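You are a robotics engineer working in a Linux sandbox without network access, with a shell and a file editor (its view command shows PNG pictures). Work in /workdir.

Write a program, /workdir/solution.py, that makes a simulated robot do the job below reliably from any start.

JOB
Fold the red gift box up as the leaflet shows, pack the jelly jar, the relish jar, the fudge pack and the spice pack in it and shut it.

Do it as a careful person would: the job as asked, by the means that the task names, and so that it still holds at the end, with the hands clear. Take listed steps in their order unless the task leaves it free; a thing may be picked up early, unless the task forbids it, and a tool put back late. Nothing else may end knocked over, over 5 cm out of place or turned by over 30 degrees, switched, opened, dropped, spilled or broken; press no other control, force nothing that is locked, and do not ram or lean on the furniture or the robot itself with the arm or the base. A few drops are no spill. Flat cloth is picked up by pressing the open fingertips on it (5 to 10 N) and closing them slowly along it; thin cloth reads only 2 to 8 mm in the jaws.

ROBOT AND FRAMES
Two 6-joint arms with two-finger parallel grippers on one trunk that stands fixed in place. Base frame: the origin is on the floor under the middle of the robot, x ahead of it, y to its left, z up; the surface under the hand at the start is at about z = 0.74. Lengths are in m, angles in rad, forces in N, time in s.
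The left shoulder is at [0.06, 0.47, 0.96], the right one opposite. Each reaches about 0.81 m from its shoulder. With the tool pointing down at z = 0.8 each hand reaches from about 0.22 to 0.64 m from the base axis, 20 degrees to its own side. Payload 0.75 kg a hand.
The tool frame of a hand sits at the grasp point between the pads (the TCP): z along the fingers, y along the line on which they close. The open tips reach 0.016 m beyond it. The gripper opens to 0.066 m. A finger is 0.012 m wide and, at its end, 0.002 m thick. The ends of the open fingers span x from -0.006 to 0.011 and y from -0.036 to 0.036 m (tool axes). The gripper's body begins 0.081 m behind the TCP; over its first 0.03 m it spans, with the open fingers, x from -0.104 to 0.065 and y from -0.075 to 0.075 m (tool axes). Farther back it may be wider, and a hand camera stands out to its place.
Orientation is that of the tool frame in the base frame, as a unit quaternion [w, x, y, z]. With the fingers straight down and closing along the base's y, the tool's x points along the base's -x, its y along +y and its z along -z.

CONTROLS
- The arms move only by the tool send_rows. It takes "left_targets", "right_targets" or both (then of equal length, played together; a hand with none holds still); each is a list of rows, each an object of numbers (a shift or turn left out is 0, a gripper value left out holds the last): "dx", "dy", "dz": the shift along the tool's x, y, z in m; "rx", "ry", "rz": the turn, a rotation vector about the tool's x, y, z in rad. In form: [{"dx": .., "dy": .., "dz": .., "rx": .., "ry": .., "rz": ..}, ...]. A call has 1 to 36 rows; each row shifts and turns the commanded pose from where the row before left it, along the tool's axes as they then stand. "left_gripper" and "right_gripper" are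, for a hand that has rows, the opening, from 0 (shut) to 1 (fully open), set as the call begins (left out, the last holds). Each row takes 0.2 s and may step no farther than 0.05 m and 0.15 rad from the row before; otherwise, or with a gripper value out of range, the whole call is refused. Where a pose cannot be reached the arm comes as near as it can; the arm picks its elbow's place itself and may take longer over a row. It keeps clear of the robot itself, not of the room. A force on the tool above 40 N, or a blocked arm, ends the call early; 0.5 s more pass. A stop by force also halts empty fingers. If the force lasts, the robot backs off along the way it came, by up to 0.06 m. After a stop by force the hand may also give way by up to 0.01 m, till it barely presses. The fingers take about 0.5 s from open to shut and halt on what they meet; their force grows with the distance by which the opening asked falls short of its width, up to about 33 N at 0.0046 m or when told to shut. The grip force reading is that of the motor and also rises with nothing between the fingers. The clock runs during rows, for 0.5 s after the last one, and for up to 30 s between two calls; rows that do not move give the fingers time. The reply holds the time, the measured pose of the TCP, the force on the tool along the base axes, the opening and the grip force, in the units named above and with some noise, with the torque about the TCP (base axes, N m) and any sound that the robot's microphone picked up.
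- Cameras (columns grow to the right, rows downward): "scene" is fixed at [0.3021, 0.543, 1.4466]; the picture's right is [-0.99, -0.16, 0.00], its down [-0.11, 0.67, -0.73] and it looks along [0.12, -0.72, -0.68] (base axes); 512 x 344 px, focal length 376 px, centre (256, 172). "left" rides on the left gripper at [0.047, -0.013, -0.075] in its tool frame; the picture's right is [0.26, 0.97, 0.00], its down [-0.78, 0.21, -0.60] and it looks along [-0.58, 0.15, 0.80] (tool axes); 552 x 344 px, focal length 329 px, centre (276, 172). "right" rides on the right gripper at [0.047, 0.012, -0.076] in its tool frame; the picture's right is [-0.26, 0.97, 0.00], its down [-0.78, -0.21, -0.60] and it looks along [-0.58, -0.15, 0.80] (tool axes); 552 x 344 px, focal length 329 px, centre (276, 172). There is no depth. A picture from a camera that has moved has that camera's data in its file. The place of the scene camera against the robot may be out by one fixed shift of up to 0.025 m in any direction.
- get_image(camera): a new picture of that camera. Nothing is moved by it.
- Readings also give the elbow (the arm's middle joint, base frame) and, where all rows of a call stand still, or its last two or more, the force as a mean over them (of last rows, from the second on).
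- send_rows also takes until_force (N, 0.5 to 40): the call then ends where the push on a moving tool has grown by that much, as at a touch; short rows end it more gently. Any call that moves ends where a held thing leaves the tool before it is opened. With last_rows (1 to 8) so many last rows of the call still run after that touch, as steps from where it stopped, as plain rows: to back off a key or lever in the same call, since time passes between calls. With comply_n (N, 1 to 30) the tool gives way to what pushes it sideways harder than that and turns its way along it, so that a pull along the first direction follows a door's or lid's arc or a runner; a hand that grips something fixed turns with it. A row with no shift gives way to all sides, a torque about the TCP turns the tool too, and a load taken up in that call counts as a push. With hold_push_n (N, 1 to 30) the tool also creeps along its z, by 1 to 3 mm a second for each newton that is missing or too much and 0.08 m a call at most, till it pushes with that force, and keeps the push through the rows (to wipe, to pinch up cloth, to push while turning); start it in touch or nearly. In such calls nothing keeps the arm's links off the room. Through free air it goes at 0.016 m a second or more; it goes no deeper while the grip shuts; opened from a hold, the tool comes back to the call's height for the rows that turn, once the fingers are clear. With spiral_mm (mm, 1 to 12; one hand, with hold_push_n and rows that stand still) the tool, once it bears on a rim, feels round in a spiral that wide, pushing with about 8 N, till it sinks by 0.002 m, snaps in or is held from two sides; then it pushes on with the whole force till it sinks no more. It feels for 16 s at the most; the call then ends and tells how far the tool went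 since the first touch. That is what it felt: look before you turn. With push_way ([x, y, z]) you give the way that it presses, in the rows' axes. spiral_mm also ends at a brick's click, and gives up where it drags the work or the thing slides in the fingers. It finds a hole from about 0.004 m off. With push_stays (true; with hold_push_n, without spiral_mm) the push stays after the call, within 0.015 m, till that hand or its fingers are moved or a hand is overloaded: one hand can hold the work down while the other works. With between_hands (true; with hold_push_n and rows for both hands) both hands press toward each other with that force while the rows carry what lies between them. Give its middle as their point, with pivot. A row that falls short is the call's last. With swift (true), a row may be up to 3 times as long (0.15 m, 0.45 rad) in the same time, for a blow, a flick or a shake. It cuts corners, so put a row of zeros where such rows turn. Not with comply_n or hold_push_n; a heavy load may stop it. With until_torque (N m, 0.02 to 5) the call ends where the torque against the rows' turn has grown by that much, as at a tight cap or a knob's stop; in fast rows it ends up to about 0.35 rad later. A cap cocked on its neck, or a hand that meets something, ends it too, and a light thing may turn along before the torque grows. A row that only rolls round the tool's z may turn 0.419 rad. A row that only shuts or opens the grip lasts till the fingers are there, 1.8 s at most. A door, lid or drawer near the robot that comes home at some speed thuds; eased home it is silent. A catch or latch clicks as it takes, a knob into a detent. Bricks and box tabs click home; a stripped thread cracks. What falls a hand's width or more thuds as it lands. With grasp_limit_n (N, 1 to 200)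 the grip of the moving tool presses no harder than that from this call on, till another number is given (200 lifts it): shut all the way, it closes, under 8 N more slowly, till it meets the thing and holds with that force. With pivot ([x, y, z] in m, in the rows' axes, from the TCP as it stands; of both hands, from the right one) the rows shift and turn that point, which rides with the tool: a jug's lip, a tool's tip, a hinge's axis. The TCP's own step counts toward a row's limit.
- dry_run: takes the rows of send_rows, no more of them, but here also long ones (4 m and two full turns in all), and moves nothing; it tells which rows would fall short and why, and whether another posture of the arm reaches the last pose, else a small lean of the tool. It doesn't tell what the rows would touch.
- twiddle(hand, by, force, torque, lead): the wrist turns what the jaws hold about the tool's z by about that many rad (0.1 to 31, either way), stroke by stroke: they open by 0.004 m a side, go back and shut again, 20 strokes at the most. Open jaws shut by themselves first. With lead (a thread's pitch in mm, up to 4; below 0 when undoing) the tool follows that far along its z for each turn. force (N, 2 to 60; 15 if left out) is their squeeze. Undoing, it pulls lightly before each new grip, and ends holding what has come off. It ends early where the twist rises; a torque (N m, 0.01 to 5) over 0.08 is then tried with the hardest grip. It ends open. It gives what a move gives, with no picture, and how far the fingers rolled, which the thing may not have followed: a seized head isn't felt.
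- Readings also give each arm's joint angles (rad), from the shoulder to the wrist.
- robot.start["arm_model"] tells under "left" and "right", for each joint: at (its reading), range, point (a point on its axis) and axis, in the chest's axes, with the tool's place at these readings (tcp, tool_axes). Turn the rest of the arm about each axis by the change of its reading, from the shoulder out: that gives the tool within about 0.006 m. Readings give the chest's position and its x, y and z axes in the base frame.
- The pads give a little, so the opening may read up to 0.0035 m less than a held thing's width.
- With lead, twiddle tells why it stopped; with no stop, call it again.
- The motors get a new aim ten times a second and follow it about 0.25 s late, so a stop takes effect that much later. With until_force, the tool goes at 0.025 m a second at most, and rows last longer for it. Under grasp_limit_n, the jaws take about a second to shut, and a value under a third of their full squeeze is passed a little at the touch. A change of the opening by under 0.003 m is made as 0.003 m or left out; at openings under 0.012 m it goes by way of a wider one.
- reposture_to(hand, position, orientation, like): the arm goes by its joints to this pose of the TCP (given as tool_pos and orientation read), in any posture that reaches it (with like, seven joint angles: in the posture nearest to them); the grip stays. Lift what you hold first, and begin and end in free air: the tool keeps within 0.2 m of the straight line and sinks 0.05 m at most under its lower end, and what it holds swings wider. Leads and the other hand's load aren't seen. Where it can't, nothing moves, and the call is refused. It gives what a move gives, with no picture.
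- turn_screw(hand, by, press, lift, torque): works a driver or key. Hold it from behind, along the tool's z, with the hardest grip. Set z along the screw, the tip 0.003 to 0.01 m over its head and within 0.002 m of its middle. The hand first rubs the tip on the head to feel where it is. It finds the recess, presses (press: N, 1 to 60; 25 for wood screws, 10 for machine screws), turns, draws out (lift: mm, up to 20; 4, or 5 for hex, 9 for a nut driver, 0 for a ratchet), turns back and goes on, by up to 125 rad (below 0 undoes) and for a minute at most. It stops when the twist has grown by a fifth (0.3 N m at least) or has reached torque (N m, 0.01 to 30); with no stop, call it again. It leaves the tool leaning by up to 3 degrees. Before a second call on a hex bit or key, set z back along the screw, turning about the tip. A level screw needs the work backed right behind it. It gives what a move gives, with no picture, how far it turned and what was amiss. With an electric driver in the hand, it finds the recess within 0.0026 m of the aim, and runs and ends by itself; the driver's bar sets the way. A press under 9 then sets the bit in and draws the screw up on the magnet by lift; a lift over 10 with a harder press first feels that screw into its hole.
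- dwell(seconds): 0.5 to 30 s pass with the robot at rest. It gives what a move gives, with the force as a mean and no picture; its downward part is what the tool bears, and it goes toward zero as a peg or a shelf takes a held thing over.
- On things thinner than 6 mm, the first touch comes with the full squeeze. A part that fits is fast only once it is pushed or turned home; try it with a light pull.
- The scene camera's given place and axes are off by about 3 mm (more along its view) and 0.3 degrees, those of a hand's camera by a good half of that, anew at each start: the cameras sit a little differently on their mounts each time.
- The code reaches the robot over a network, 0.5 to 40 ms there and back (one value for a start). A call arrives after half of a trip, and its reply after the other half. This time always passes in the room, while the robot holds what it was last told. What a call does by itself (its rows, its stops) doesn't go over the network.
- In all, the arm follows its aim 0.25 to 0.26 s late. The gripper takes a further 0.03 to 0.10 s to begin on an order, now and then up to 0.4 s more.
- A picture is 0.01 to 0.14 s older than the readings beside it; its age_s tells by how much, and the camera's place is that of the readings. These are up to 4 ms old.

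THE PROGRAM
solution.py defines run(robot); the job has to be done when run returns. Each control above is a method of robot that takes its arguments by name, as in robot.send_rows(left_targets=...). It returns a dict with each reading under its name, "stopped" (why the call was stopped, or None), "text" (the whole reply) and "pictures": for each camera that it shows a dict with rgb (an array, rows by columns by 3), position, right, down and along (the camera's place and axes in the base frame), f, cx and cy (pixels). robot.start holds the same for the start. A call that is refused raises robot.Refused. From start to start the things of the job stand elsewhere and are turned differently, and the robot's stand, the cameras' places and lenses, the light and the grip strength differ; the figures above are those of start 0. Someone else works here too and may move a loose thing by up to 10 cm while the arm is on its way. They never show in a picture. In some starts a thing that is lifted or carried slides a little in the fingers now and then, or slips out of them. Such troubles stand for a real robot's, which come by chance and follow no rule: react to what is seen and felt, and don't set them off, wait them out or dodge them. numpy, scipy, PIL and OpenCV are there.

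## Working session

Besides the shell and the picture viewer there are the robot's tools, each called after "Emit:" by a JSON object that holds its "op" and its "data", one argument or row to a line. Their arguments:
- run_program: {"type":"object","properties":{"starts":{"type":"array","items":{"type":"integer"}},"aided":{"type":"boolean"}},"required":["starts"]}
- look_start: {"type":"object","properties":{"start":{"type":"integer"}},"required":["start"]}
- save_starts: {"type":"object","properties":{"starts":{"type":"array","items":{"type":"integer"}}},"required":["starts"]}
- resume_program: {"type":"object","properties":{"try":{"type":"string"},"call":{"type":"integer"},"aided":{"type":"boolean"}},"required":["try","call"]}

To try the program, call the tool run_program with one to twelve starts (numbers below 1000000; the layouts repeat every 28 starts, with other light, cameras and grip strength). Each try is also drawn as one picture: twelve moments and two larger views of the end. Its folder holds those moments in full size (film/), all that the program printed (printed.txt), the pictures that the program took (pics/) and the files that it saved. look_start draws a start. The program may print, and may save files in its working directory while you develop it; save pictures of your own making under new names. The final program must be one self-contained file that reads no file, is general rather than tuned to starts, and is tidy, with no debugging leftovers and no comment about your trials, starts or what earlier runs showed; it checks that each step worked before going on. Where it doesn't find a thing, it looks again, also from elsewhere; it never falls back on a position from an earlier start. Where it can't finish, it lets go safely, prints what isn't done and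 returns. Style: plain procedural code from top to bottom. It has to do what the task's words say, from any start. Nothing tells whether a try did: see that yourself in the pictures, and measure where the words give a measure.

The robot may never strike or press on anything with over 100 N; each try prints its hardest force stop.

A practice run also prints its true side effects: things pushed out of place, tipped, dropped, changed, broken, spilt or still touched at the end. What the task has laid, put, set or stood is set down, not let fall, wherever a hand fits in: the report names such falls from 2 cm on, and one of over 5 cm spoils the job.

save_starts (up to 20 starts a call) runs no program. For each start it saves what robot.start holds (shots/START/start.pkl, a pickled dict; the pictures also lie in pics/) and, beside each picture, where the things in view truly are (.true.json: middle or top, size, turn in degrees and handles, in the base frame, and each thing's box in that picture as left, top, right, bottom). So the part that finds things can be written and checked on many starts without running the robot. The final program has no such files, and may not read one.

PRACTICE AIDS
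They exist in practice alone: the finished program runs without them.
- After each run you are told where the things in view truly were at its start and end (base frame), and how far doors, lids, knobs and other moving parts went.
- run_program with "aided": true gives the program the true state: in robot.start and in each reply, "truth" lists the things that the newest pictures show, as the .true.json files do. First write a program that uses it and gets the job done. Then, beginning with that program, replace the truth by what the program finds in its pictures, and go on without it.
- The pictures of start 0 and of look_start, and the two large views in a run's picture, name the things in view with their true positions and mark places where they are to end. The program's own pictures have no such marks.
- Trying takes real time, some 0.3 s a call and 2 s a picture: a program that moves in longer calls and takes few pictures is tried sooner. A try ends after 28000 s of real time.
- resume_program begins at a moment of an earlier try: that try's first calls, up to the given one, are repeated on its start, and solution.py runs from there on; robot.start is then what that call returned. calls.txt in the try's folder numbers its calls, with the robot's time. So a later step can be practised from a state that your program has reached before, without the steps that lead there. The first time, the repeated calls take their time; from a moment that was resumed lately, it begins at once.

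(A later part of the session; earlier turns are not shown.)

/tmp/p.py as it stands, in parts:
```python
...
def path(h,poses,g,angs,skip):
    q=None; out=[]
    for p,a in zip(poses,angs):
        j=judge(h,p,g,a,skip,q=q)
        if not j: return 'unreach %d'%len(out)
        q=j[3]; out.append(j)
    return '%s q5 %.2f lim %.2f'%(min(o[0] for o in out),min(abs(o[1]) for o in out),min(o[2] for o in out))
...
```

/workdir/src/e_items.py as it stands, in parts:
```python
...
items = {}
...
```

View /workdir/v/b.png

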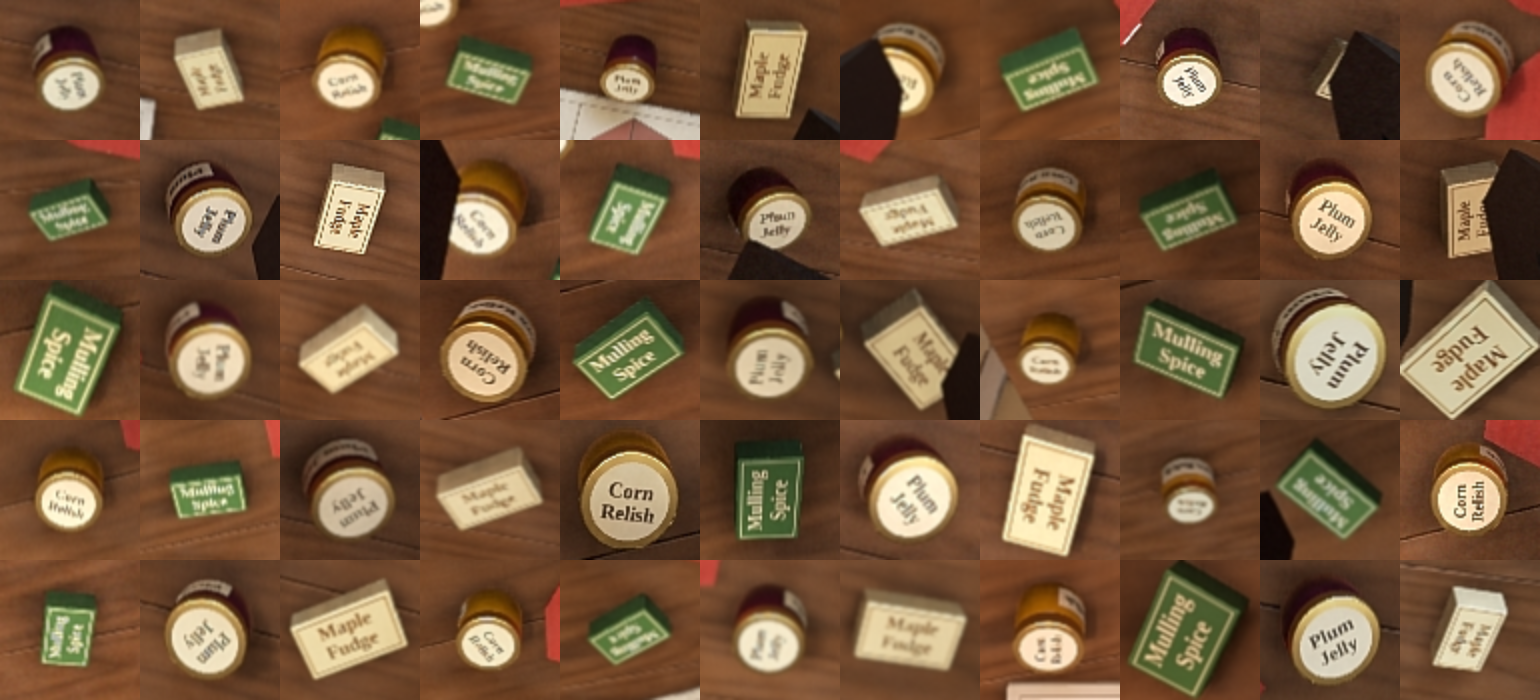

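View /workdir/v/a.png

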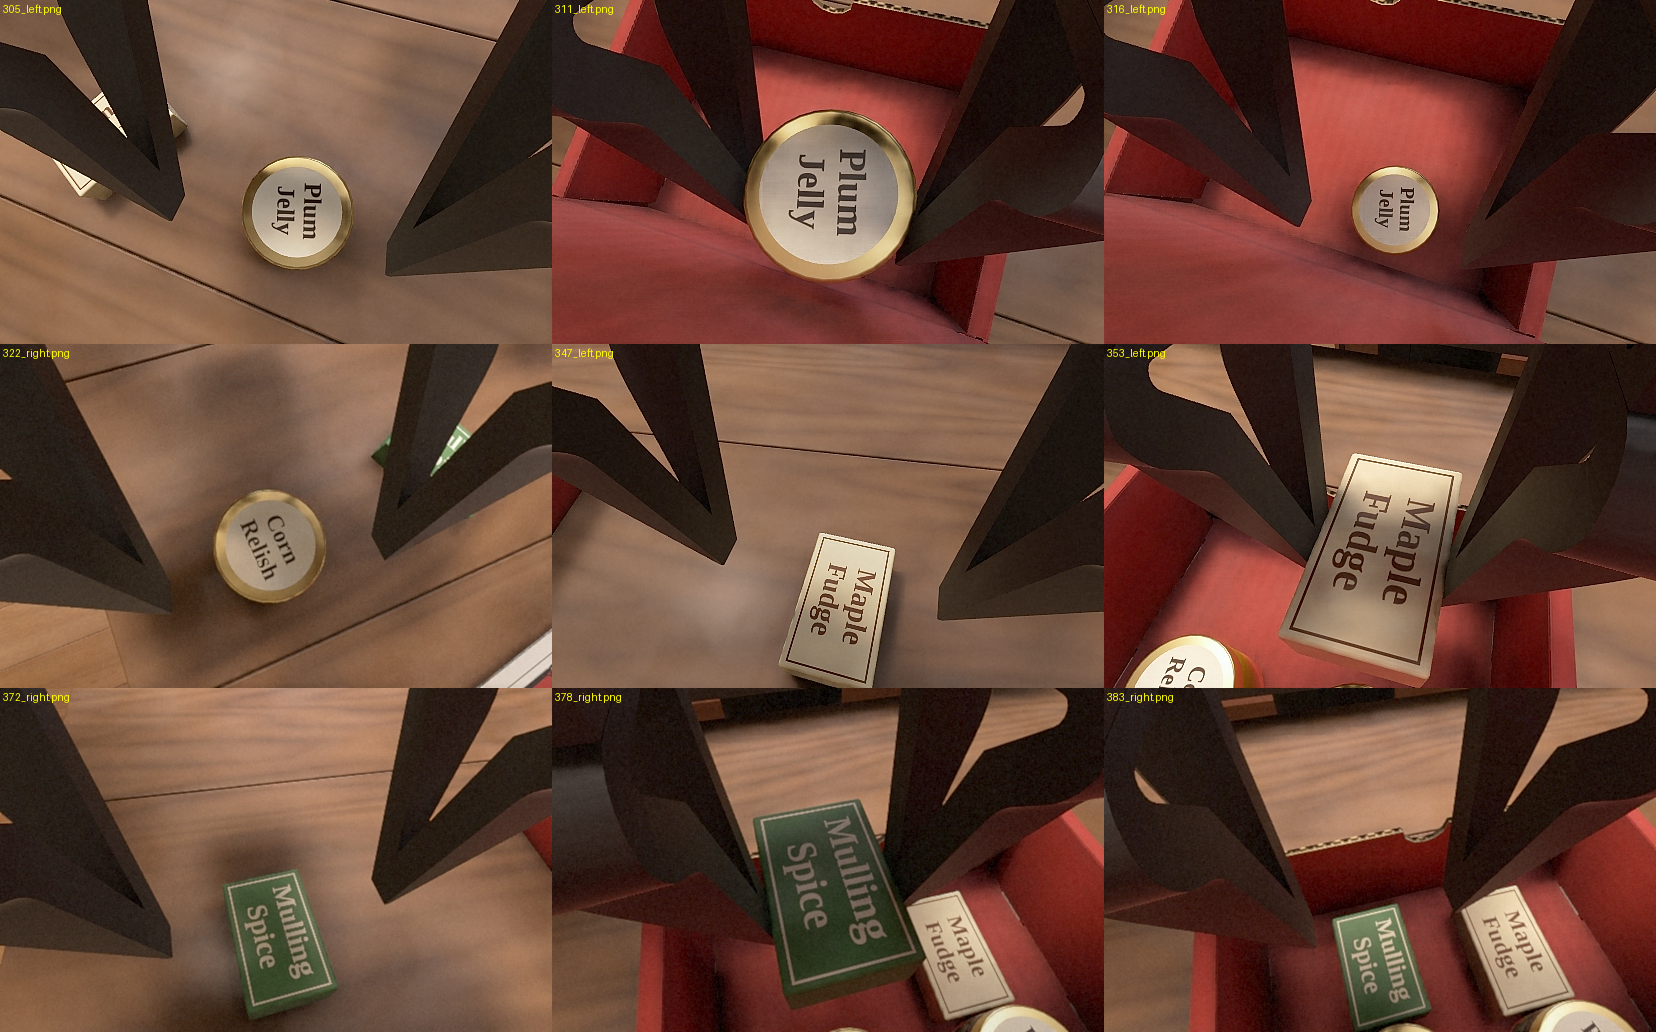

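```bash
cd /workdir; du -sh runs; df -h /workdir | tail -1; python3 - <<'E'
import glob,pickle,os
for d in sorted(glob.glob('runs/*')):
    f=d+'/log.pkl'
    if os.path.exists(f):
        try:
            L=pickle.load(open(f,'rb')); print(d[5:],len(L),end='; ')
        except Exception as e: print(d,'x',end='; ')
E
cat /tmp/t.py; cat /tmp/t2.py; cat /tmp/p.py; wc dev/mock.py
```

```text
728M	runs
/dev/vda        252G  2.3G   79G   3% /
004_start0 20; 005_start16 31; 006_start16 176; 007_start16 27; 008_start16 23; 009_start0 86; 010_start0 28; 011_start0 28; 012_start0 93; 012_start26 93; 012_start8 93; 015_start26 19; 015_start3 19; 016_start26 13; 017_start26 23; 017_start3 23; 018_start26 21; 018_start3 21; 019_start3 19; 020_start3 12; 021_start3 25; 022_start3 40; 023_start3 10; 024_start3 46; 025_start3 28; 026_start3 16; 027_start3 15; 028_start3 14; 029_start3 15; 030_start3 19; 031_start16 25; 031_start3 63; 032_start3 18; 033_start3 21; 034_start3 11; 035_start3 25; 036_start3 11; 037_start3 56; 038_start3 14; 039_start3 14; 040_start3 16; exec(open('/workdir/dev/mock.py').read())
FOOT=[]; fd=fake_drive
def rec(robot,paths,gaps=None,pushes=None,**o):
    for h,ps in paths.items():
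        for pose in ps:
            for k,v in hand_parts(h,*pose,(gaps or {}).get(h,gap(h))).items():
                pts=np.array([a+(b-a)*t for a in v for b in v[::2] for t in (0,.25,.5,.75)]); FOOT.append(pts[pts[:,2]<TABLE+0.052])
    return fd(robot,paths,gaps,pushes,**o)
G['drive']=rec
box.update(origin=np.array([0.30,0,TABLE]),angles={})
for h in HANDS: arm[h]['goal']=rest_pose(h); arm[h]['q']=posture(h,arm[h]['goal'])
G['experiment'](robot,'parked')
P=np.vstack(FOOT); im=np.full((700,1000,3),255,np.uint8)
for zmax,col in ((0.052,(255,200,120)),(0.03,(200,60,60))):
    Q=P[P[:,2]<TABLE+zmax]
    for x,y in np.unique(np.int32(np.c_[500-Q[:,1]*1000,750-Q[:,0]*1000])//3*3,axis=0): cv2.circle(im,(int(x),int(y)),2,col,-1)
for k in range(0,1000,100): cv2.line(im,(k,0),(k,700),(0,0,0)); cv2.putText(im,str(500-k),(k+2,12),0,.4,(0,0,0))
for k in range(50,700,100): cv2.line(im,(0,k),(1000,k),(0,0,0)); cv2.putText(im,str(750-k),(2,k-2),0,.4,(0,0,0))
Image.fromarray(im).save('/workdir/v/a.png')
exec(open('/workdir/dev/mock.py').read())
box.update(origin=np.array([0.43,0,TABLE]))
A={'front':88,'back':90}; A.update({h+n:90 for h in HANDS for n in(' outer',' top',' inner',' front ear',' back ear')}); box['angles']=A
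G['find_items']=lambda r:None
for n,h,p in (('jelly jar','left',(.6,.3)),('relish jar','right',(.6,-.3)),('fudge pack','left',(.595,.2)),('spice pack','right',(.595,-.2))): items[n]=dict(hand=h,place=np.array([*p,TABLE]),yaw=-27*SIDE[h])
for h in HANDS: arm[h]['goal']=rest_pose(h); arm[h]['q']=posture(h,arm[h]['goal'])
G['experiment'](robot,sys.argv[1] if len(sys.argv)>1 else 'left')
exec(open('/workdir/dev/mock.py').read())
box.update(origin=np.array([0.43,0,TABLE]))
A={'front':88,'back':90}; A.update({h+n:90 for h in HANDS for n in(' outer',' top',' inner',' front ear',' back ear')})
def path(h,poses,g,angs,skip):
    q=None; out=[]
    for p,a in zip(poses,angs):
        j=judge(h,p,g,a,skip,q=q)
        if not j: return 'unreach %d'%len(out)
        q=j[3]; out.append(j)
    return '%s q5 %.2f lim %.2f'%(min(o[0] for o in out),min(abs(o[1]) for o in out),min(o[2] for o in out))
h='right'; W=dict(A,**{'left wing':90,'right wing':90})
for skew,d,w in ((0,.285,.0),(10,.285,.02),(55,.298,.06),(65,.298,.064),(75,.298,.066)):
  for flip in (1,-1):
    P=[];An=[]
    for s in np.linspace(0,1,9):
        R,shift=lid_place('tuck',-8*s,98*s)
        P.append(at_tip(R@[d,SIDE[h]*w,CARD/2]+shift,R@axes_from([-cos(skew),-SIDE[h]*sin(skew),0],[0,0,-flip*SIDE[h]]))); An.append(dict(W,lid=-8*s,tuck=98*s))
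    print('crease',skew,flip,path(h,P,0.002,An,('tuck',)))
for a0,a1,inw,y0,y1 in ((-10,25,55,165,165),(0,25,55,170,160),(0,30,60,150,150),(0,30,60,90,90),(0,35,55,0,0),(0,30,65,120,120)):
    P=[];An=[]
    for a in np.linspace(-30,143,11):
        P.append(in_box(h,(0.064-0.045*sin(a),0.087+0.045*cos(a),0.135),lean(h,np.interp(a,[40,110],[a0,a1]),inw,np.interp(a,[40,110],[y0,y1])))); An.append(dict(A,**{h+' wing':max(0,a+8)}))
    print('wing',a0,a1,inw,y0,y1,path(h,P,0,An,(h+' wing',)))
for a0,a1,inw,y in ((-5,42,20,0),(5,42,25,0),(10,45,8,0),(15,45,0,0),(5,42,25,20),(10,45,15,0)):
    P=[];An=[]
    for lid,tuck in [(0,58),(15,68),(32,82),(46,98),(55,112),(62,112),(68,108)]:
        R,shift=lid_place('tuck',lid,tuck)
        P.append(at_tip(R@[0.296,SIDE[h]*0.015,-0.004]+shift,lean(h,np.interp(lid+tuck,[60,170],[a0,a1]),inw,y))); An.append(dict(W,lid=lid,tuck=tuck))
    print('tuck',a0,a1,inw,y,path(h,P,0.0,An,('tuck',)), posture(h,raised(P[0],0.04)) is not None)
  61  369 4753 dev/mock.py
```

```bash
cd /workdir; cat dev/mock.py; sed -n 1,60p runs/037_start3/printed.txt | cut -c1-150
```

```text
"""Offline dry run of solution.py: checks reach, joint steps and clearances (hands, table, platform, box at box['angles'])."""
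import sys, json, pickle, numpy as np
G={}; exec(open('/workdir/solution.py').read(),G); globals().update({k:v for k,v in G.items() if not k.startswith('__')})
frame=axes_from
exec(open('/workdir/dev/geo.py').read())
def parts(h,pose=None,g=None,q=None):
    out=hand_parts(h,*(pose or arm[h]['goal']),gap(h) if g is None else g)
    pts=forward(h,arm[h]['q'] if q is None else q)[2]; out['fore']=cyl(pts[2],pts[4],0.035); out['upper']=cyl(pts[1],pts[2],0.045); return out
def panels(angles=None):
    pl=placements(box['origin'],box['axes'],box['angles'] if angles is None else angles)
    return {n:np.vstack([face(n,pl,0),face(n,pl,CARD)]) for n in PANELS}
def show(scenes,eyes=((-.25,-.45,.45),(0.0,0,.75),(.05,.6,.25))):
    rows=[np.hstack([draw(s,box['origin']+e,box['origin']+[0.03,0,.06],size=(480,340),f=620) for e in eyes]) for s in scenes]
    Image.fromarray(np.vstack(rows)).save('/workdir/v/a.png')
def scene(angles=None): return [(panels(angles),(220,60,50)),(parts('left'),(90,130,200)),(parts('right'),(90,180,110)),({'p':PLAT},(150,150,150))]
M=dict(time=0,last=None,scenes=[])
def warn(*a):
    key=str([x for x in a if isinstance(x,str)])
    if key!=M['last']: print('   ?',*a)
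    M['last']=key; M['n']=M.get('n',0)+1
    if M['n']>60: sys.exit()
def fake_drive(robot,paths,gaps=None,pushes=None,**o):
    n=max(len(p) for p in paths.values()); M['time']+=0.2*n+0.5
    for h in gaps or {}: arm[h]['reading']['finger_gap']=gaps[h]
    worst={}
    for i in range(n):
        for h,ps in paths.items():
            pose=ps[min(i,len(ps)-1)]; q,miss=inverse(h,pose,arm[h]['q'])
            if miss>0.001: warn('unreachable',h,pose[0],round(miss,4),q)
            if np.abs(q-arm[h]['q']).max()>0.4: warn('jump',h,q,arm[h]['q'])
            if abs(q[5])<0.25: worst[(h,'q5','')]=min(worst.get((h,'q5',''),(99,)),(round(abs(q[5])*100),i))
            low,high=np.array(arm[h]['model']['range']).T; mg=np.minimum(q-low,high-q); mg[2]=9
            if mg.min()<0.15: worst[(h,'lim%d'%mg.argmin(),'')]=min(worst.get((h,'lim%d'%mg.argmin(),''),(99,)),(round(mg.min()*100),i))
            arm[h].update(q=q,goal=pose); arm[h]['reading'].update({'joint angles':q,'tool_pos':forward(h,q)[0],'wrist_force':[0,0,20]})
        P={h:parts(h) for h in HANDS}; found=[('hands',)+c for c in clear(P['left'],P['right'],0.015)]
        for h in paths:
            found+=[(h,)+c for c in clear(P[h],{'plat':PLAT},0.012)]
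            found+=[(h,k,'table',round((v[:,2].min()-TABLE)*1000)) for k,v in P[h].items() if k[:2] not in('f+','f-') and v[:,2].min()<TABLE+0.008]
            found+=[(h,)+c for c in clear({k:v for k,v in P[h].items() if k[:2] not in('f+','f-')},panels(M['angles'](i/max(n-1,1)) if M.get('angles') else None),0.008)]
        if M.get('skip') is not None:
            for h in paths: found+=[(h,)+c for c in clear({k:v for k,v in P[h].items() if k[:2] in('f+','f-')},{k:v for k,v in panels(M['angles'](i/max(n-1,1)) if M.get('angles') else None).items() if k not in M['skip']},0.006)]
        for f in found: worst[f[:3]]=min(worst.get(f[:3],(99,)),(f[3],i))
    M['angles']=None
    if worst: print('   ? %d rows'%n,'; '.join('%s %s/%s %d@%d'%(*k,*v) for k,v in worst.items()))
    return True
class Fake:
    def __init__(s): s.start=pickle.load(open('/workdir/shots/0/start.pkl','rb'))
    def dwell(s,seconds): M['time']+=seconds; return {}
    def get_image(s,camera): return {}
robot=Fake(); set_up(robot); G['drive']=drive=fake_drive; G['cheat']=lambda:None; G['anchor']=lambda h:None; G['moving']=lambda f:M.update(angles=f); G['say']=lambda l,*a:print('%.0fs'%M['time'],l); G['mark']=G['say']; G['touching']=lambda *n:M.update(skip=n); sounds.append('click')
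box.update(origin=np.array([0.28,0,TABLE]),axes=np.eye(3))
def near(P,Q,below=0.03):
    c=clear(P,Q,below); return min([(x[2],x[0],x[1]) for x in c]+[(round(below*1000),'','')])
def judge(h,pose,g,angles,skip=(),more=(),q=None):
    """(clearance mm, what, q5, joint margin, q) of a static pose; fingers may touch the panels in skip"""
    q=posture(h,pose) if q is None else inverse(h,pose,q)[0]
    if q is None or inverse(h,pose,q)[1]>0.001: return None
    P=parts(h,pose,g,q); B=panels(angles); body={k:v for k,v in P.items() if k[:2] not in('f+','f-')}; F={k:v for k,v in P.items() if k not in body}
    c=[near(body,B),near(F,{k:v for k,v in B.items() if k not in skip}),near(P,{'plat':PLAT}),min((round((v[:,2].min()-TABLE)*1000),k,'table') for k,v in body.items())]+[near(P,m) for m in more]
    low,high=np.array(arm[h]['model']['range']).T
    return min(c),round(q[5],2),round(np.minimum(q-low,high-q)[JOINTS].min(),2),q
199 405s   over [-35.8 114.6 124.1] g65.9 [ 2. -0. -7.] front=83? back=90 lfe=90 lbe=90 rfe=91 rbe=90 ro=72? rt=7 ri=17 | 428 2 742 y2 t0
201 407s   over [-35.5  60.8 104.6] g65.9 [-6. -8.  5.] front=83? back=90 lfe=90 lbe=90 rfe=91 rbe=90 ro=90 rt=16 ri=32 | 428 2 741 y2 t0
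203 409s   over [-35.5  47.6  72.4] g66.1 [-4. -4.  5.] front=83 back=90 lfe=90? lbe=90 rfe=91 rbe=90 ro=88 rt=52 ri=40 | 428 3 741 y2 t0
205 410s   down 202 [-34.2  50.4  55.4] g53.1 [-8. -8.  5.] front=83 back=90 lfe=90 lbe=90 rfe=91 rbe=90 ro=90 rt=70 ri=40 | 428 3 741 y2 t0
207 411s   down 225 [-29.8  59.1  40.3] g37.1 [-6. -8.  4.] front=84 back=90 lfe=90? lbe=90 rfe=92 rbe=90 ro=90 rt=86 ri=50 | 428 4 741 y2 t0
209 412s   down 248 [-27.4  72.4  28.8] g22.3 [-6. -7.  5.] front=86 back=90 lfe=90? lbe=90 rfe=90 rbe=90 ro=89 rt=97 ri=65 | 429 6 741 y2 t0
211 414s   pinched [-27.8  95.4  14.3] g8.3 [-3. -2. -7.] front=84 back=91 lfe=90? lbe=90 rfe=90 rbe=90 ro=90 rt=70 ri=110 | 429 1 742 y3 t0
   ! call 213 ['heard: click, click']
214 417s   slid [-26.2  96.4   3.7] g9.2 [ 2.  3. 13.] front=84 back=91 lfe=90? lbe=90 rfe=90 rbe=90 ro=90 rt=80 ri=100 | 430 0 741 y3 t0
215 418s == right front=84 back=91 lfe=90? lbe=90 rfe=90 rbe=90 ro=90 rt=80 ri=100 | 430 0 741 y3 t0
218 421s   free front=84 back=91 lfe=90? lbe=90 rfe=90 rbe=90 ro=90 rt=80 ri=100 | 430 0 742 y3 t0
221 429s   butt [-40.9 238.8  -0.2] g66.1 [-10.  21.  20.] front=84 back=91? lfe=90 lbe=90 rfe=90 rbe=90 ro=90 rt=80 ri=100 | 427 3 742 y3 t0
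223 432s   up [-39.5 204.2  52.2] g66.1 [-9. 10.  3.] front=84 back=91? lfe=90 lbe=90 lo=10 lt=18 li=25 rfe=90 rbe=90? ro=90 rt=81 ri=100 | 428 0 741 
226 433s   lifted [-40.4 214.5  46.8] g65.9 [10. -7. -6.] front=84 back=91 lfe=90 lbe=90? lt=5 li=9 rfe=90 rbe=90? ro=90 rt=81 ri=100 | 428 0 742 y3 t
231 448s   up [-22.5 107.8  46.2] g66.1 [-4.  7.  6.] front=84 back=91? lfe=90 lbe=90 lo=79 lt=-4 rfe=90 rbe=90? ro=90 rt=81 ri=100 | 429 -1 742 y2 t0
234 451s   away [-26.4 245.2  22. ] g65.9 [  8.  -3. -10.] front=84 back=91 lfe=90? lbe=90? lo=30 li=6 rfe=90 rbe=90 ro=90 rt=81 ri=100 | 429 -1 741 y
234 451s == louter front=84 back=91 lfe=90? lbe=90? lo=30 li=6 rfe=90 rbe=90 ro=90 rt=81 ri=100 | 429 -1 741 y2 t0
237 456s   over [-36.  113.7 124.2] g65.9 [-1.  2. -6.] front=84? back=91? lfe=90 lbe=90? lo=77 lt=6 li=11 rfe=90 rbe=90 ro=90 rt=81 ri=100 | 429 -1 7
239 459s   over [-36.   60.7 102.2] g65.9 [-8.  9.  5.] front=84? back=91? lfe=90 lbe=90 lo=90 lt=24 li=26 rfe=90 rbe=90 ro=90 rt=81 ri=100 | 429 -1 7
241 460s   over [-35.9  46.8  71.4] g66.1 [-5.  6.  6.] front=84? back=91? lfe=90 lbe=90 lo=90 lt=64 li=26 rfe=90 rbe=90 ro=90 rt=81 ri=100 | 429 -1 7
243 461s   down 202 [-33.   50.6  53.5] g53.1 [-7.  9.  4.] front=84? back=91? lfe=90 lbe=90 lo=90 lt=86 li=25 rfe=90 rbe=90 ro=90 rt=81 ri=100 | 429 
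245 462s   down 225 [-28.5  60.8  38.5] g37.6 [-6. 10.  5.] front=84? back=91? lfe=90 lbe=90 lo=90 lt=88 li=48 rfe=90 rbe=90 ro=90 rt=81 ri=100 | 429 
247 464s   down 248 [-27.4  74.3  24.8] g24.3 [-6. 10.  5.] front=84? back=91? lfe=90 lbe=90 lo=90 lt=88 li=74 rfe=90 rbe=90 ro=90 rt=81 ri=100 | 430 
249 466s   pinched [-28.9  93.6  13.4] g8.1 [-3. -1. -5.] front=84? back=91? lfe=90 lbe=90 lo=90 lt=69 li=111 rfe=90 rbe=90 ro=90 rt=81 ri=99 | 430 -3
   ! call 251 ['heard: click, click']
252 469s   slid [-27.9  94.    4.1] g9.4 [ 0. -2. 14.] front=84 back=91 lfe=90 lbe=90? lo=90 lt=80 li=100 rfe=90 rbe=90? ro=90 rt=81 ri=99 | 430 -3 74
258 476s   home front=84 back=91 lfe=90 lbe=90? lo=90? lt=80? li=99 rfe=90 rbe=90? ro=90 rt=81 ri=99 | 430 -3 742 y2 t0
263 482s   home front=89? back=91? lfe=90 lbe=90? lo=90 lt=80 li=100 rfe=90 rbe=90? ro=90 rt=81 ri=99 | 428 -2 741 y1 t0
265 482s == left front=89 back=91? lfe=90? lbe=90? lo=90 lt=80 li=100 rfe=90? rbe=90? ro=90 rt=81 ri=99 | 428 -2 741 y1 t0
270 492s   took jelly jar [190.3 302.3  16.8] g41.9 [0. 0. 3.] front=89 back=91 lfe=90? lbe=90? lo=90? lt=80 li=100 rfe=90? rbe=90? ro=90 rt=81 ri=99?
276 500s   down [40.8 34.6 19.4] g41.9 [-5.  8.  6.] front=89 back=91 lfe=90? lbe=90? lo=90 lt=80 li=100 rfe=90? rbe=90 ro=90 rt=81? ri=99 | 428 -2 74
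280 503s   left it [0.458, 0.032, 0.763] [40.4 35.5 98.3] g49.9 [ 1. -1. -7.] front=89 back=91 lfe=90? lbe=90? lo=90 lt=80 li=100 rfe=90? rbe=90? ro=9
287 519s   took relish jar [179.3 304.9  16.3] g41.8 [1. 1. 4.] front=89? back=91? lfe=90? lbe=90? lo=90 lt=80 li=100 rfe=90? rbe=90 ro=90 rt=81 ri=99
293 527s   down [41.  34.4 17.5] g41.8 [-3. -3.  4.] front=89 back=91 lfe=90? lbe=90 lo=90? lt=80? li=100 rfe=90? rbe=90 ro=90 rt=81 ri=99 | 428 -2 74
297 531s   left it [0.459, -0.037, 0.763] [39.4 33.  97.9] g49.9 [ 1.  3. -8.] front=89 back=91 lfe=90? lbe=90? lo=90? lt=80 li=100? rfe=90? rbe=90 ro
303 544s   took fudge pack [167.7 195.4  -0. ] g35.3 [-21.  12.   3.] front=89? back=91 lfe=90? lbe=90 lo=90 lt=80 li=100 rfe=90? rbe=90? ro=90 rt=81 
312 562s   took fudge pack [ -0.  263.7   2.9] g35.3 [ 2. -0.  4.] front=89 back=91? lfe=90? lbe=90 lo=90 lt=80 li=100 rfe=90? rbe=90? ro=90 rt=81 ri=
318 571s   down [-10.5  31.   11.4] g35.5 [ 3. -4.  8.] front=89 back=91 lfe=90? lbe=90 lo=90 lt=80 li=100 rfe=90? rbe=90? ro=90 rt=81 ri=99 | 428 -2 
322 574s   left it [0.414, 0.031, 0.753] [-16.1  34.   83.8] g43.4 [ 2. -2. -7.] front=89 back=91 lfe=90? lbe=90 lo=90 lt=80 li=100 rfe=90? rbe=90? ro
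328 587s   took spice pack [163.1 202.4   5.4] g34.7 [-19.  -9.   4.] front=89? back=91 lfe=90? lbe=90? lo=90 lt=80 li=100? rfe=90? rbe=90? ro=90 rt=8
337 606s   took spice pack [ -2.4 255.6   4.8] g34.7 [-2. -1.  4.] front=89 back=91 lfe=90? lbe=90? lo=90 lt=80 li=100 rfe=90? rbe=90? ro=90 rt=81 ri=
343 614s   down [-16.9  32.3   6.4] g34.7 [-3. -4.  6.] front=89 back=91 lfe=90 lbe=90? lo=90 lt=80 li=100 rfe=90? rbe=90? ro=90 rt=81 ri=99 | 428 -2 
347 618s   left it [0.407, -0.036, 0.753] [-16.9  31.1  87.8] g42.8 [ 1.  2. -7.] front=89 back=91 lfe=90? lbe=90? lo=90? lt=80 li=100 rfe=90? rbe=90?
349 623s == packed front=89 back=91? lfe=90? lbe=90? lo=90 lt=80 li=100 rfe=90? rbe=90? ro=90 rt=81 ri=99 | 428 -2 741 y1 t0
354 632s   holds [ 64.5  61.4 233.7] g1.8 [-9.  5.  1.] front=89 back=91 lfe=90? lbe=90? lo=90 lt=80 li=100 rfe=90? rbe=90? ro=90? rt=81 ri=99? | 428 
359 653s   over [ 38.   49.9 133. ] g0.0 [-6. -4.  2.] front=89 back=90? lfe=90? lbe=90? lo=90? lt=80 li=100 rfe=90? rbe=90? ro=90 rt=81 ri=99 rw=145 
361 655s   let go [ 11.9 147.5 166.2] g0.0 [10.  5. -6.] front=89? back=90? lfe=90? lbe=90? lo=90 lt=80 li=100 rfe=90? rbe=90? ro=90 rt=81 ri=99 rw=86
370 675s   holds [ 65.3  61.3 234.4] g1.8 [-9. -5.  2.] front=89 back=90 lfe=90? lbe=90? lo=90? lt=80 li=100? rfe=90? rbe=90? ro=90 rt=81 ri=99 rw=86 
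375 696s   over [ 36.   50.8 134.9] g0.0 [-6.  5.  2.] front=90 back=89? lid=-2 tuck=3 lfe=90? lbe=90? lo=90 lt=80 li=100 lw=145 rfe=90? rbe=90? ro=90
377 698s   let go [ 13.  145.7 166.3] g0.0 [10. -4. -6.] front=90 back=89? lid=-2 tuck=3 lfe=90? lbe=90? lo=90 lt=80 li=100 lw=86 rfe=90? rbe=90? ro=9
378 702s == wings front=90 back=89? lid=-2 tuck=3 lfe=90? lbe=90? lo=90 lt=80 li=100 lw=86 rfe=90? rbe=90? ro=90 rt=81 ri=98 rw=86? | 424 -1 742 y1 t0
381 712s   bent [ 39.3  58.8 190.7] g2.0 [-6. -4.  4.] front=90 back=90 lid=5 tuck=83 lfe=90? lbe=90? lo=90 lt=80 li=100 lw=86? rfe=90? rbe=90? ro=90 
385 716s   let go [  7.6 116.  225.5] g39.8 [ 9.  7. -5.] front=90 back=91 tuck=48 lfe=90? lbe=90? lo=90? lt=80 li=100? lw=86 rfe=90? rbe=90? ro=90 rt
385 716s == creased front=90 back=91 tuck=48 lfe=90? lbe=90? lo=90? lt=80 li=100? lw=86 rfe=90? rbe=90? ro=90 rt=81 ri=98 rw=86 | 454 0 741 y0 t0
388 723s   holds [-21.6  99.8  66.1] g49.9 [-6.  3. 17.] front=90 back=91 tuck=48 lfe=90? lbe=90? lo=90 lt=80 li=100 lw=86 rfe=90? rbe=90? ro=90? rt=8
STUCK the right hand cannot reach [ 0.5  -0.02  1.  ]
```

```bash
cd /workdir; cat > /tmp/col.py <<'E'
import pickle,numpy as np,cv2,json,glob
G={}; exec(''.join(open(f).read() for f in sorted(glob.glob('/workdir/src/[ab]*.py'))),G); globals().update(G)
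R={}
for s in range(28):
    st=pickle.load(open(f'/workdir/shots/{s}/start.pkl','rb'))
    for cam in ('left','right','scene'):
        t=json.load(open(f'/workdir/shots/{s}/pics/000_{cam}.true.json')); t=t['things'] if isinstance(t,dict) else t
        T={x['name']:x for x in t}; p=st['pictures'][cam]; rgb=cv2.GaussianBlur(p['rgb'].astype(np.float32),(0,0),.8)
        red=(rgb[..., 0] - 2 * rgb[..., 1] + rgb[..., 2]) / (rgb.sum(2) + 30)
        w=(red<0.15)&(rgb[...,0]>1.3*rgb[...,2])&(rgb[...,0]>60)
        wood=np.median(rgb[w],0); R.setdefault(('wood',cam=='scene'),[]).append([wood[0],wood[1]/wood[0],wood[2]/wood[0]])
        def add(n,px):
            if len(px)>8: m=np.median(px,0)/wood; R.setdefault((n,cam=='scene'),[]).append([m[0],m[1]/m[0],m[2]/m[0]])
        add('red',rgb[red>0.22])
        q=rgb[w]/wood; 
        for pc in (2,98): R.setdefault(('wood%d'%pc,cam=='scene'),[]).append(np.percentile(np.c_[q[:,0],q[:,1]/q[:,0],q[:,2]/q[:,0]],pc,axis=0))
        for n,x in T.items():
            if n.split()[-1] in('jar','pack') and x.get('box'):
                b=x['box']; 
                if not(b[0]>5 and b[2]<505 and b[1]>5 and b[3]<340): continue
                c=rgb[b[1]:b[3],b[0]:b[2]].reshape(-1,3); q=c/wood
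                if 'spice' in n: add(n,c[q[:,1]/q[:,0]>1.5])
                else: add(n.split()[-1],c[(q[:,1]/q[:,0]>1.2)&(q[:,0]>0.8)])
for k in sorted(R):
    a=np.array(R[k]); print(k,len(a),*[np.round(np.percentile(a[:,i],[0,10,50,90,100]),2) for i in range(3)])
E
python3 /tmp/col.py
```

```text
('jar', False) 49 [1.29 1.5  1.71 1.94 2.15] [1.32 1.4  1.44 1.52 1.55] [1.63 1.81 1.97 2.2  2.37]
('jar', True) 51 [0.99 1.5  1.92 2.08 2.3 ] [1.21 1.24 1.35 1.43 1.47] [1.21 1.32 1.59 1.86 1.97]
('pack', False) 27 [0.94 1.54 1.84 1.99 2.14] [1.31 1.34 1.41 1.44 1.48] [1.51 1.59 1.72 1.9  1.99]
('pack', True) 26 [1.33 1.61 1.87 2.11 2.38] [1.22 1.24 1.31 1.37 1.41] [1.11 1.26 1.44 1.64 1.74]
('red', False) 54 [1.2  1.26 1.52 1.69 1.75] [0.48 0.52 0.54 0.56 0.59] [0.66 0.66 0.71 0.77 0.81]
('red', True) 28 [1.41 1.48 1.57 1.71 1.77] [0.44 0.46 0.51 0.53 0.55] [0.44 0.49 0.58 0.67 0.71]
('spice pack', False) 27 [0.59 0.8  0.89 0.99 1.05] [1.78 1.8  1.89 2.   2.05] [1.74 1.86 1.94 2.03 2.08]
('spice pack', True) 28 [0.57 0.69 0.93 1.16 1.21] [1.55 1.59 1.69 1.79 1.93] [1.19 1.29 1.52 1.73 1.75]
('wood', False) 56 [ 90.15 104.43 120.63 143.59 158.26] [0.58 0.59 0.63 0.66 0.68] [0.31 0.34 0.37 0.42 0.46]
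('wood', True) 28 [ 89.9   92.16 108.14 120.51 137.  ] [0.59 0.61 0.65 0.71 0.78] [0.37 0.38 0.43 0.52 0.56]
('wood2', False) 56 [0.48 0.58 0.66 0.72 0.74] [0.84 0.9  0.93 0.95 0.96] [0.64 0.73 0.83 0.87 0.89]
('wood2', True) 28 [0.5  0.53 0.61 0.68 0.69] [0.75 0.79 0.86 0.91 0.92] [0.45 0.54 0.62 0.8  0.81]
('wood98', False) 56 [1.25 1.38 1.56 1.79 1.92] [1.07 1.2  1.37 1.47 1.59] [1.2  1.51 1.88 2.1  2.33]
('wood98', True) 28 [1.45 1.52 1.81 2.03 2.09] [1.13 1.21 1.36 1.43 1.43] [1.33 1.42 1.76 1.94 2.  ]
```

```bash
cd /workdir; python3 - <<'E'
import pickle,glob
for d in sorted(glob.glob('runs/0[2-4]*')):
    try: M=pickle.load(open(d+'/moves.pkl','rb'))
    except: continue
    for m in M:
        if m['r'].get('stopped'): print(d[5:],m['n'],repr(m['r']['stopped'])[:200])
print(M[-2]['r'].keys())
E
grep -h '! call' runs/0[2-4]*/printed.txt | sed 's/.*\[//' | sed 's/[0-9]\+/N/g' | sort | uniq -c | sort -rn | cut -c1-220; cut -c1-200 runs/031_start16/printed.txt | tail -22; cat /tmp/m2.py
```

```text
025_start3 199 'stopped in row 1 (right hand): the force on the tool passed its limit at 42 N (the readings are from after the stop); the commanded pose is now the measured one'
026_start3 197 'stopped in row 2 (right hand): the force on the tool passed its limit at 40 N (the readings are from after the stop); the commanded pose is now the measured one'
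026_start3 199 'stopped in row 7 (right hand): the force on the tool passed its limit at 40 N (the readings are from after the stop); the commanded pose is now the measured one'
026_start3 201 'stopped in row 4 (right hand): the force on the tool passed its limit at 48 N (the readings are from after the stop); the commanded pose is now the measured one'
028_start3 195 'stopped in row 2 (right hand): the force on the tool passed its limit at 40 N (the readings are from after the stop); the commanded pose is now the measured one'
028_start3 197 'stopped in row 4 (right hand): the force on the tool passed its limit at 40 N (the readings are from after the stop); the commanded pose is now the measured one'
029_start3 198 'stopped in row 2 (right hand): the force on the tool passed its limit at 40 N (the readings are from after the stop); the commanded pose is now the measured one'
029_start3 200 'stopped in row 4 (right hand): the force on the tool passed its limit at 40 N (the readings are from after the stop); the commanded pose is now the measured one'
031_start16 93 'stopped in row 3 (left hand): the force on the tool passed its limit at 40 N (the readings are from after the stop); the commanded pose is now the measured one'
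033_start3 226 'stopped in row 7 (right hand): the held thing left the tool; the commanded pose is now the measured one'
040_start3 404 'stopped in row 4 (right hand): the held thing left the tool; the commanded pose is now the measured one'
dict_keys(['stopped', 'clock', 'left_tool_pos', 'left_orientation', 'left_wrist_force', 'left_mean force', 'left_moment', 'left_finger_gap', 'left_grasp_force', 'left_joint angles', 'left_elbow', 'right_tool_pos', 'right_orientation', 'right_wrist_force', 'right_mean force', 'right_moment', 'right_finger_gap', 'right_grasp_force', 'right_joint angles', 'right_elbow', "right joints allow a turn about the tool's z of", 'chest position', 'chest axes'])
      8 'stopped in row N (right hand): the force on the tool passed its limit at N N (the readings are from after the stop); the commanded pose is now the measured one']
      5 'heard: click, click']
      2 'stopped in row N (right hand): the held thing left the tool; the commanded pose is now the measured one']
      1 'stopped in row N (left hand): the force on the tool passed its limit at N N (the readings are from after the stop); the commanded pose is now the measured one']
44 65s   took relish jar [119.8 227.9  12.4] g41.8 [-4. -2.  3.]  | 316 -18 741 y9 t0
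49 74s == parked  | 316 -18 741 y9 t0
53 80s     dragged [ 90.7 100.4   4.9] g0.0 [10. -6. 11.]  | 283 -6 742 y3 t0
53 80s     dragged [57.9 89.2  1.8] g0.0 [12.  5.  6.]  | 283 -6 742 y3 t0
61 92s   butt [ 88.4 154.    0.9] g66.0 [-10.  23.  16.]  | 282 -6 742 y3 t0
63 96s   up [90.2 78.6 60.7] g65.1 [-6.  6. 10.] lbe=104 | 283 -6 742 y2 t0
66 105s   before [100.5 147.1  59.3] g33.8 [-10.   4.   4.] lbe=50 | 283 -6 742 y2 t0
69 109s   pinched [104.  107.2  16.9] g1.9 [-8.  4.  6.] lbe=48 | 283 -6 742 y2 t0
74 132s   held [ 36.2 112.8  38. ] g1.9 [ 4. -3. -5.] front=3 back=138 lbe=-25 | 340 -1 745 y-7 t3
77 138s   let go [ 58.5 166.5  78.5] g40.0 [ 8. -4. -8.] front=3? back=79 lbe=6 | 363 -8 741 y2 t0
77 138s == back front=3? back=79 lbe=6 | 363 -8 741 y2 t0
81 149s     dragged [ 58.  191.    4.7] g65.7 [-14.   3.  18.] front=3? back=79? lbe=6 | 414 -2 742 y1 t0
81 149s     dragged [ 49.8 179.4   3.3] g65.7 [-13.  -5.  18.] front=3? back=79? lbe=6 | 414 -2 742 y1 t0
83 151s == work front=3? back=79? lbe=6 | 415 -1 741 y1 t0
92 174s   butt [-129.7   21.    -2.1] g66.0 [-20. -11.  12.] back=76 lbe=6? | 416 -2 741 y1 t0
   ! call 93 ['stopped in row 3 (left hand): the force on the tool passed its limit at 40 N (the readings are from after the stop); the commanded pose is now the measured one']
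94 175s   up [-129.5   19.3    4.6] g66.0 [-1. -1.  4.] back=76 lbe=6? | 416 -2 741 y1 t0
96 176s   lifted back=76 lbe=6? | 416 -2 741 y1 t0
99 180s   butt [-128.4   36.    -2.2] g66.0 [-18. -16.  12.] back=76 lbe=6? | 416 -2 741 y1 t0
101 183s   up [-100.    35.2   45.7] g66.0 [-2. -5. -4.] back=76 lbe=6? | 416 -2 741 y2 t0
103 184s   lifted back=76 lbe=6? | 416 -1 741 y2 t0
STUCK front at 0
import sys,pickle,glob,numpy as np
np.set_printoptions(precision=1,suppress=True,linewidth=220)
G={}; exec(''.join(open(f).read() for f in sorted(glob.glob('/workdir/src/[ab]*.py'))),G); globals().update({k:v for k,v in G.items() if not k.startswith('__')})
class Fake:
    def __init__(s): s.start=pickle.load(open('/workdir/shots/%d/start.pkl'%(int(sys.argv[1].split('start')[1])%28),'rb'))
set_up(Fake())
d=glob.glob('/workdir/runs/'+sys.argv[1])[0]; h=sys.argv[2]
for m in pickle.load(open(d+'/moves.pkl','rb')):
    if not int(sys.argv[3])<=m['n']<=int(sys.argv[4]): continue
    r=m['r']; take_readings(r); arm[h]['offsets']=m['off'][h]; p,R=true_pose(h); g=m['goal'][h]
    q=np.array(r[h+'_joint angles']); qc=inverse(h,m['cmd'][h],q)[0]
    print(m['n'],'tip',(p+R@TIP)*1000,'err',(p+R@TIP-g[0]-g[1]@TIP)*1000,'qc-q',((qc-q)*1000)[JOINTS].round(),'F',np.array(r[h+'_wrist_force']).round())
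```

```bash
cd /workdir; python3 /tmp/m2.py 031_start16 left 84 103; echo; python3 /tmp/m2.py 031_start16 right 88 103; echo; python3 /tmp/m2.py 031_start3 left 84 103; echo; python3 /tmp/m2.py 031_start3 right 88 103; grep -n -A8 '== work' runs/031_start3/printed.txt | cut -c1-170
```

```text
84 tip [420.2 186.1 851.6] err [ 0.2  1.1 -2.1] qc-q [  5. -14. -10.  -4.   8.  10.] F [-0. -1. -7.]
85 tip [410.8  25.8 857.4] err [-0.8  2.7 -1.7] qc-q [  2.  17. -21.   3.   7.  11.] F [-8.  7.  2.]
86 tip [410.9  25.7 751.9] err [-0.8  2.6 -1.1] qc-q [  4.  16. -16.  11.   1.  -1.] F [-7.  6.  6.]
87 tip [411.7  23.1 746.1] err [ 0.1 -0.   3.1] qc-q [  4.  56.  19. -37.  -6.  11.] F [-5.  7. 26.]
89 tip [411.7  23.1 746.1] err [ 0.1 -0.   3.1] qc-q [  4.  56.  19. -37.  -6.  11.] F [-5.  6. 25.]
90 tip [411.8  23.  746. ] err [ 0.2 -0.1  3. ] qc-q [  4.  56.  19. -35.  -6.   9.] F [-4.  5. 26.]
91 tip [411.9  23.  746. ] err [ 0.3 -0.1  3. ] qc-q [  4.  56.  19. -35.  -6.   9.] F [-4.  4. 26.]
92 tip [411.8  23.4 746.1] err [0.1 0.3 3.1] qc-q [ 54.  60.  30. -21.   9.  -6.] F [ 2.  5. 24.]
93 tip [410.4  21.4 746.3] err [-1.3 -1.7  3.3] qc-q [ 31.  53.  25. -10.   8.  -8.] F [ 4.  0. 14.]
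95 tip [410.6  21.8 746.1] err [ 0.2  0.4 -0.2] qc-q [  2.  48.  26. -24. -12.  -6.] F [-1. -1. 22.]
97 tip [410.6  21.8 746. ] err [ 0.2  0.5 -0.3] qc-q [  2.  47.  26. -24. -12.  -6.] F [-1. -2. 22.]
98 tip [410.7  21.8 746. ] err [ 0.3  0.5 -0.3] qc-q [  2.  47.  26. -24. -12.  -6.] F [ 0. -1. 22.]
99 tip [410.9  22.5 746.2] err [ 0.5  1.2 -0.1] qc-q [ 48.  51.  32. -24.   3. -12.] F [ 4.  0. 21.]
100 tip [410.5  22.  746.3] err [0.1 0.6 0. ] qc-q [  8.  29.  16. -23. -10.   1.] F [ 7. -4. 12.]
102 tip [410.4  21.7 746.3] err [-0.   0.3  0. ] qc-q [ -1.  24.  14. -23. -12.   5.] F [ 2. -3. 11.]

89 tip [ 419.5 -184.5  794.9] err [-0.5  0.5  1.1] qc-q [ -4.  -9.  -6.  16.   5. -20.] F [ 2.  1. -8.]
90 tip [316.4 -23.6 759.7] err [ 2.4 -2.5 -0.3] qc-q [ 2.  9.  6. 17. -9. -9.] F [2. 3. 5.]
91 tip [311.3 -22.2 745.2] err [-2.7 -1.2 -2.8] qc-q [-1. 14.  8.  1. -4.  3.] F [-4. -7.  9.]
92 tip [320.3 -21.7 745.9] err [-0.7 -0.7 -2.1] qc-q [-88.  16.  -8. -28.  -7.   1.] F [-20. -11.  12.]
93 tip [320.5 -20.2 752.6] err [-10.4   0.7 -29.9] qc-q [-78. -52. -37.   2.  72. -48.] F [-1. -1.  4.]
95 tip [299.6 -24.3 760.7] err [-2.1 -3.1 -8.9] qc-q [  1. -28.  -1.   2.   5.  -7.] F [ 7. 14. -6.]
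97 tip [318.  -32.2 760.4] err [ 3.9 -1.1  0.4] qc-q [  4. -15.  13.  -3.  -8.   0.] F [ 4.  9. -6.]
98 tip [310.5 -34.2 745.8] err [-3.6 -3.1 -2.1] qc-q [-2. 18.  3. -1. -9. -3.] F [-0.  0.  5.]
99 tip [321.7 -36.7 745.6] err [ 0.7 -5.7 -2.4] qc-q [-67.  20. -16. -25. -10.  10.] F [-18. -16.  12.]
100 tip [350.1 -36.2 793.5] err [ 0.7 -5.5 -6.8] qc-q [-10.   2. -19.   3.  12. -12.] F [-2. -5. -4.]
102 tip [302.2 -30.3 783.2] err [-4.9  0.9 -1.2] qc-q [-10. -15.   7.   3. -10. -13.] F [ 7. 14. -6.]

84 tip [419.7 185.4 851.7] err [-0.3  0.4 -2. ] qc-q [  4. -17.  -7.  -4.   4.   2.] F [ 1.  0. -7.]
85 tip [415.1  25.5 857. ] err [ 1.7  1.4 -2.1] qc-q [ 8.  4.  1.  7. -9. 10.] F [-9.  8.  3.]
86 tip [414.1  24.4 753. ] err [ 0.6  0.3 -0. ] qc-q [  4.  10.   1.  24.  -7. -18.] F [-7.  6.  6.]
87 tip [415.6  25.  744.2] err [2.2 0.9 1.2] qc-q [  5.  49.  25. -34.  -3.  11.] F [ 0. -0. 23.]
89 tip [415.6  25.  744.3] err [2.2 0.9 1.3] qc-q [  5.  49.  25. -36.  -3.  11.] F [ 0.  2. 23.]
90 tip [415.7  25.  744.2] err [2.2 0.8 1.2] qc-q [  4.  49.  26. -22.  -3.  -3.] F [-2.  2. 23.]
91 tip [415.7  25.1 744.2] err [2.3 0.9 1.2] qc-q [  5.  49.  26. -22.  -3.  -3.] F [-2.  1. 22.]
92 tip [415.8  25.  744.1] err [2.4 0.8 1.1] qc-q [ 55.  53.  34. -31.  18.   4.] F [13. -2. 22.]
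93 tip [415.8  24.8 744.3] err [2.4 0.6 1.3] qc-q [ 40.  47.  29. -21.   9.  -9.] F [ 1.  3. 19.]
95 tip [415.9  24.7 744.4] err [2.4 0.5 1.4] qc-q [ -1.  25.  16. -12.  -3.  -6.] F [-2.  1. 12.]
97 tip [415.8  24.7 744.3] err [2.4 0.5 1.3] qc-q [ -1.  25.  16. -10.  -3.  -8.] F [-2.  2. 13.]
98 tip [415.8  24.7 744.3] err [2.4 0.5 1.3] qc-q [ -1.  25.  16. -10.  -3.  -8.] F [-0.  1. 13.]
99 tip [416.1  24.5 743.8] err [2.7 0.4 0.8] qc-q [ 47.  51.  34. -30.  13.   4.] F [ 7.  1. 24.]
100 tip [415.9  24.6 744. ] err [2.5 0.5 1. ] qc-q [  9.  31.  20. -16.  -4.  -1.] F [ 2.  1. 15.]
102 tip [415.9  24.6 744. ] err [2.5 0.5 1. ] qc-q [ -0.  25.  16. -22.  -5.   9.] F [ 0.  0. 11.]

89 tip [ 418.9 -182.5  792.6] err [-1.1  2.5 -1.2] qc-q [ -4. -17.  -1.   0.   3.   0.] F [ 1.  2. -8.]
90 tip [317.7 -20.7 758.2] err [ 2.8 -1.2 -1.8] qc-q [  3.   2.  16.  13. -14.  -1.] F [-1. -2.  5.]
91 tip [313.7 -21.2 746.3] err [-1.2 -1.7 -1.7] qc-q [ 2. 18.  2.  2.  1. -1.] F [-3. -4. 10.]
92 tip [323.2 -22.3 746.6] err [ 1.2 -2.9 -1.4] qc-q [-82.  22. -17. -29.  -2.   0.] F [-19. -11.  11.]
93 tip [328.3 -23.9 769.2] err [ -3.5  -4.7 -13.2] qc-q [-58. -22. -21. -19.  13. -13.] F [ -8.   3. -11.]
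95 tip [302.  -19.4 767.3] err [-0.7  0.3 -2.3] qc-q [  2. -20.  15.  -7. -12.   8.] F [ 7. 14. -7.]
97 tip [319.1 -34.3 759.3] err [ 2.5 -1.9 -0.7] qc-q [  1.  -9.  -5.   5.  12. -12.] F [ 6. 13. -8.]
98 tip [312.8 -34.1 746.4] err [-3.9 -1.7 -1.6] qc-q [-3. 18.  0. -3. -6.  0.] F [-1. -3.  5.]
99 tip [326.  -37.4 746.5] err [ 2.4 -5.3 -1.5] qc-q [-61.  19. -13. -25. -10.  10.] F [-16. -14.   8.]
100 tip [343.6 -35.4 788.6] err [ -8.3  -4.3 -11.7] qc-q [-24.  -0. -23.  -5.   4.   3.] F [-7. -8. -5.]
102 tip [307.4 -32.  785.5] err [-2.2  0.6  1.1] qc-q [ -0.  -9.   6.  -7. -10.   4.] F [ 7. 14. -6.]
21:83 157s == work front=2? back=81? lbe=6 | 420 1 741 y1 t0
22-92 180s   butt [-127.8   22.9   -1.4] g66.1 [-19. -11.  11.] back=78 lbe=6 | 420 1 741 y1 t0
23-94 182s   up [-122.8   24.5   21.6] g66.1 [ -8.   3. -11.] front=22 back=78 lbe=6 | 421 0 741 y1 t0
24-96 183s   lifted front=5 back=78 lbe=6 | 421 0 741 y2 t0
25-99 187s   butt [-126.8   35.5   -1.3] g66.1 [-16. -14.   8.] front=4 back=78 lbe=6 | 422 0 741 y2 t0
26-101 190s   up [-109.2   34.6   41.3] g66.1 [-7. -8. -5.] front=45 back=78 lbe=6 | 422 0 741 y2 t0
27-103 191s   lifted front=18 back=78 lbe=6 | 422 0 741 y2 t0
28-111 222s   over [-23.4  -9.2  33.9] g44.5 [ -8. -10.   6.] front=139 back=78 lfe=-6 lbe=6 rfe=-6 | 425 3 742 y3 t0
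29-113 224s   let go [-64.1  16.   98.1] g43.9 [ 2.  2. -6.] front=82 back=78 lbe=6 | 425 3 742 y3 t0
```

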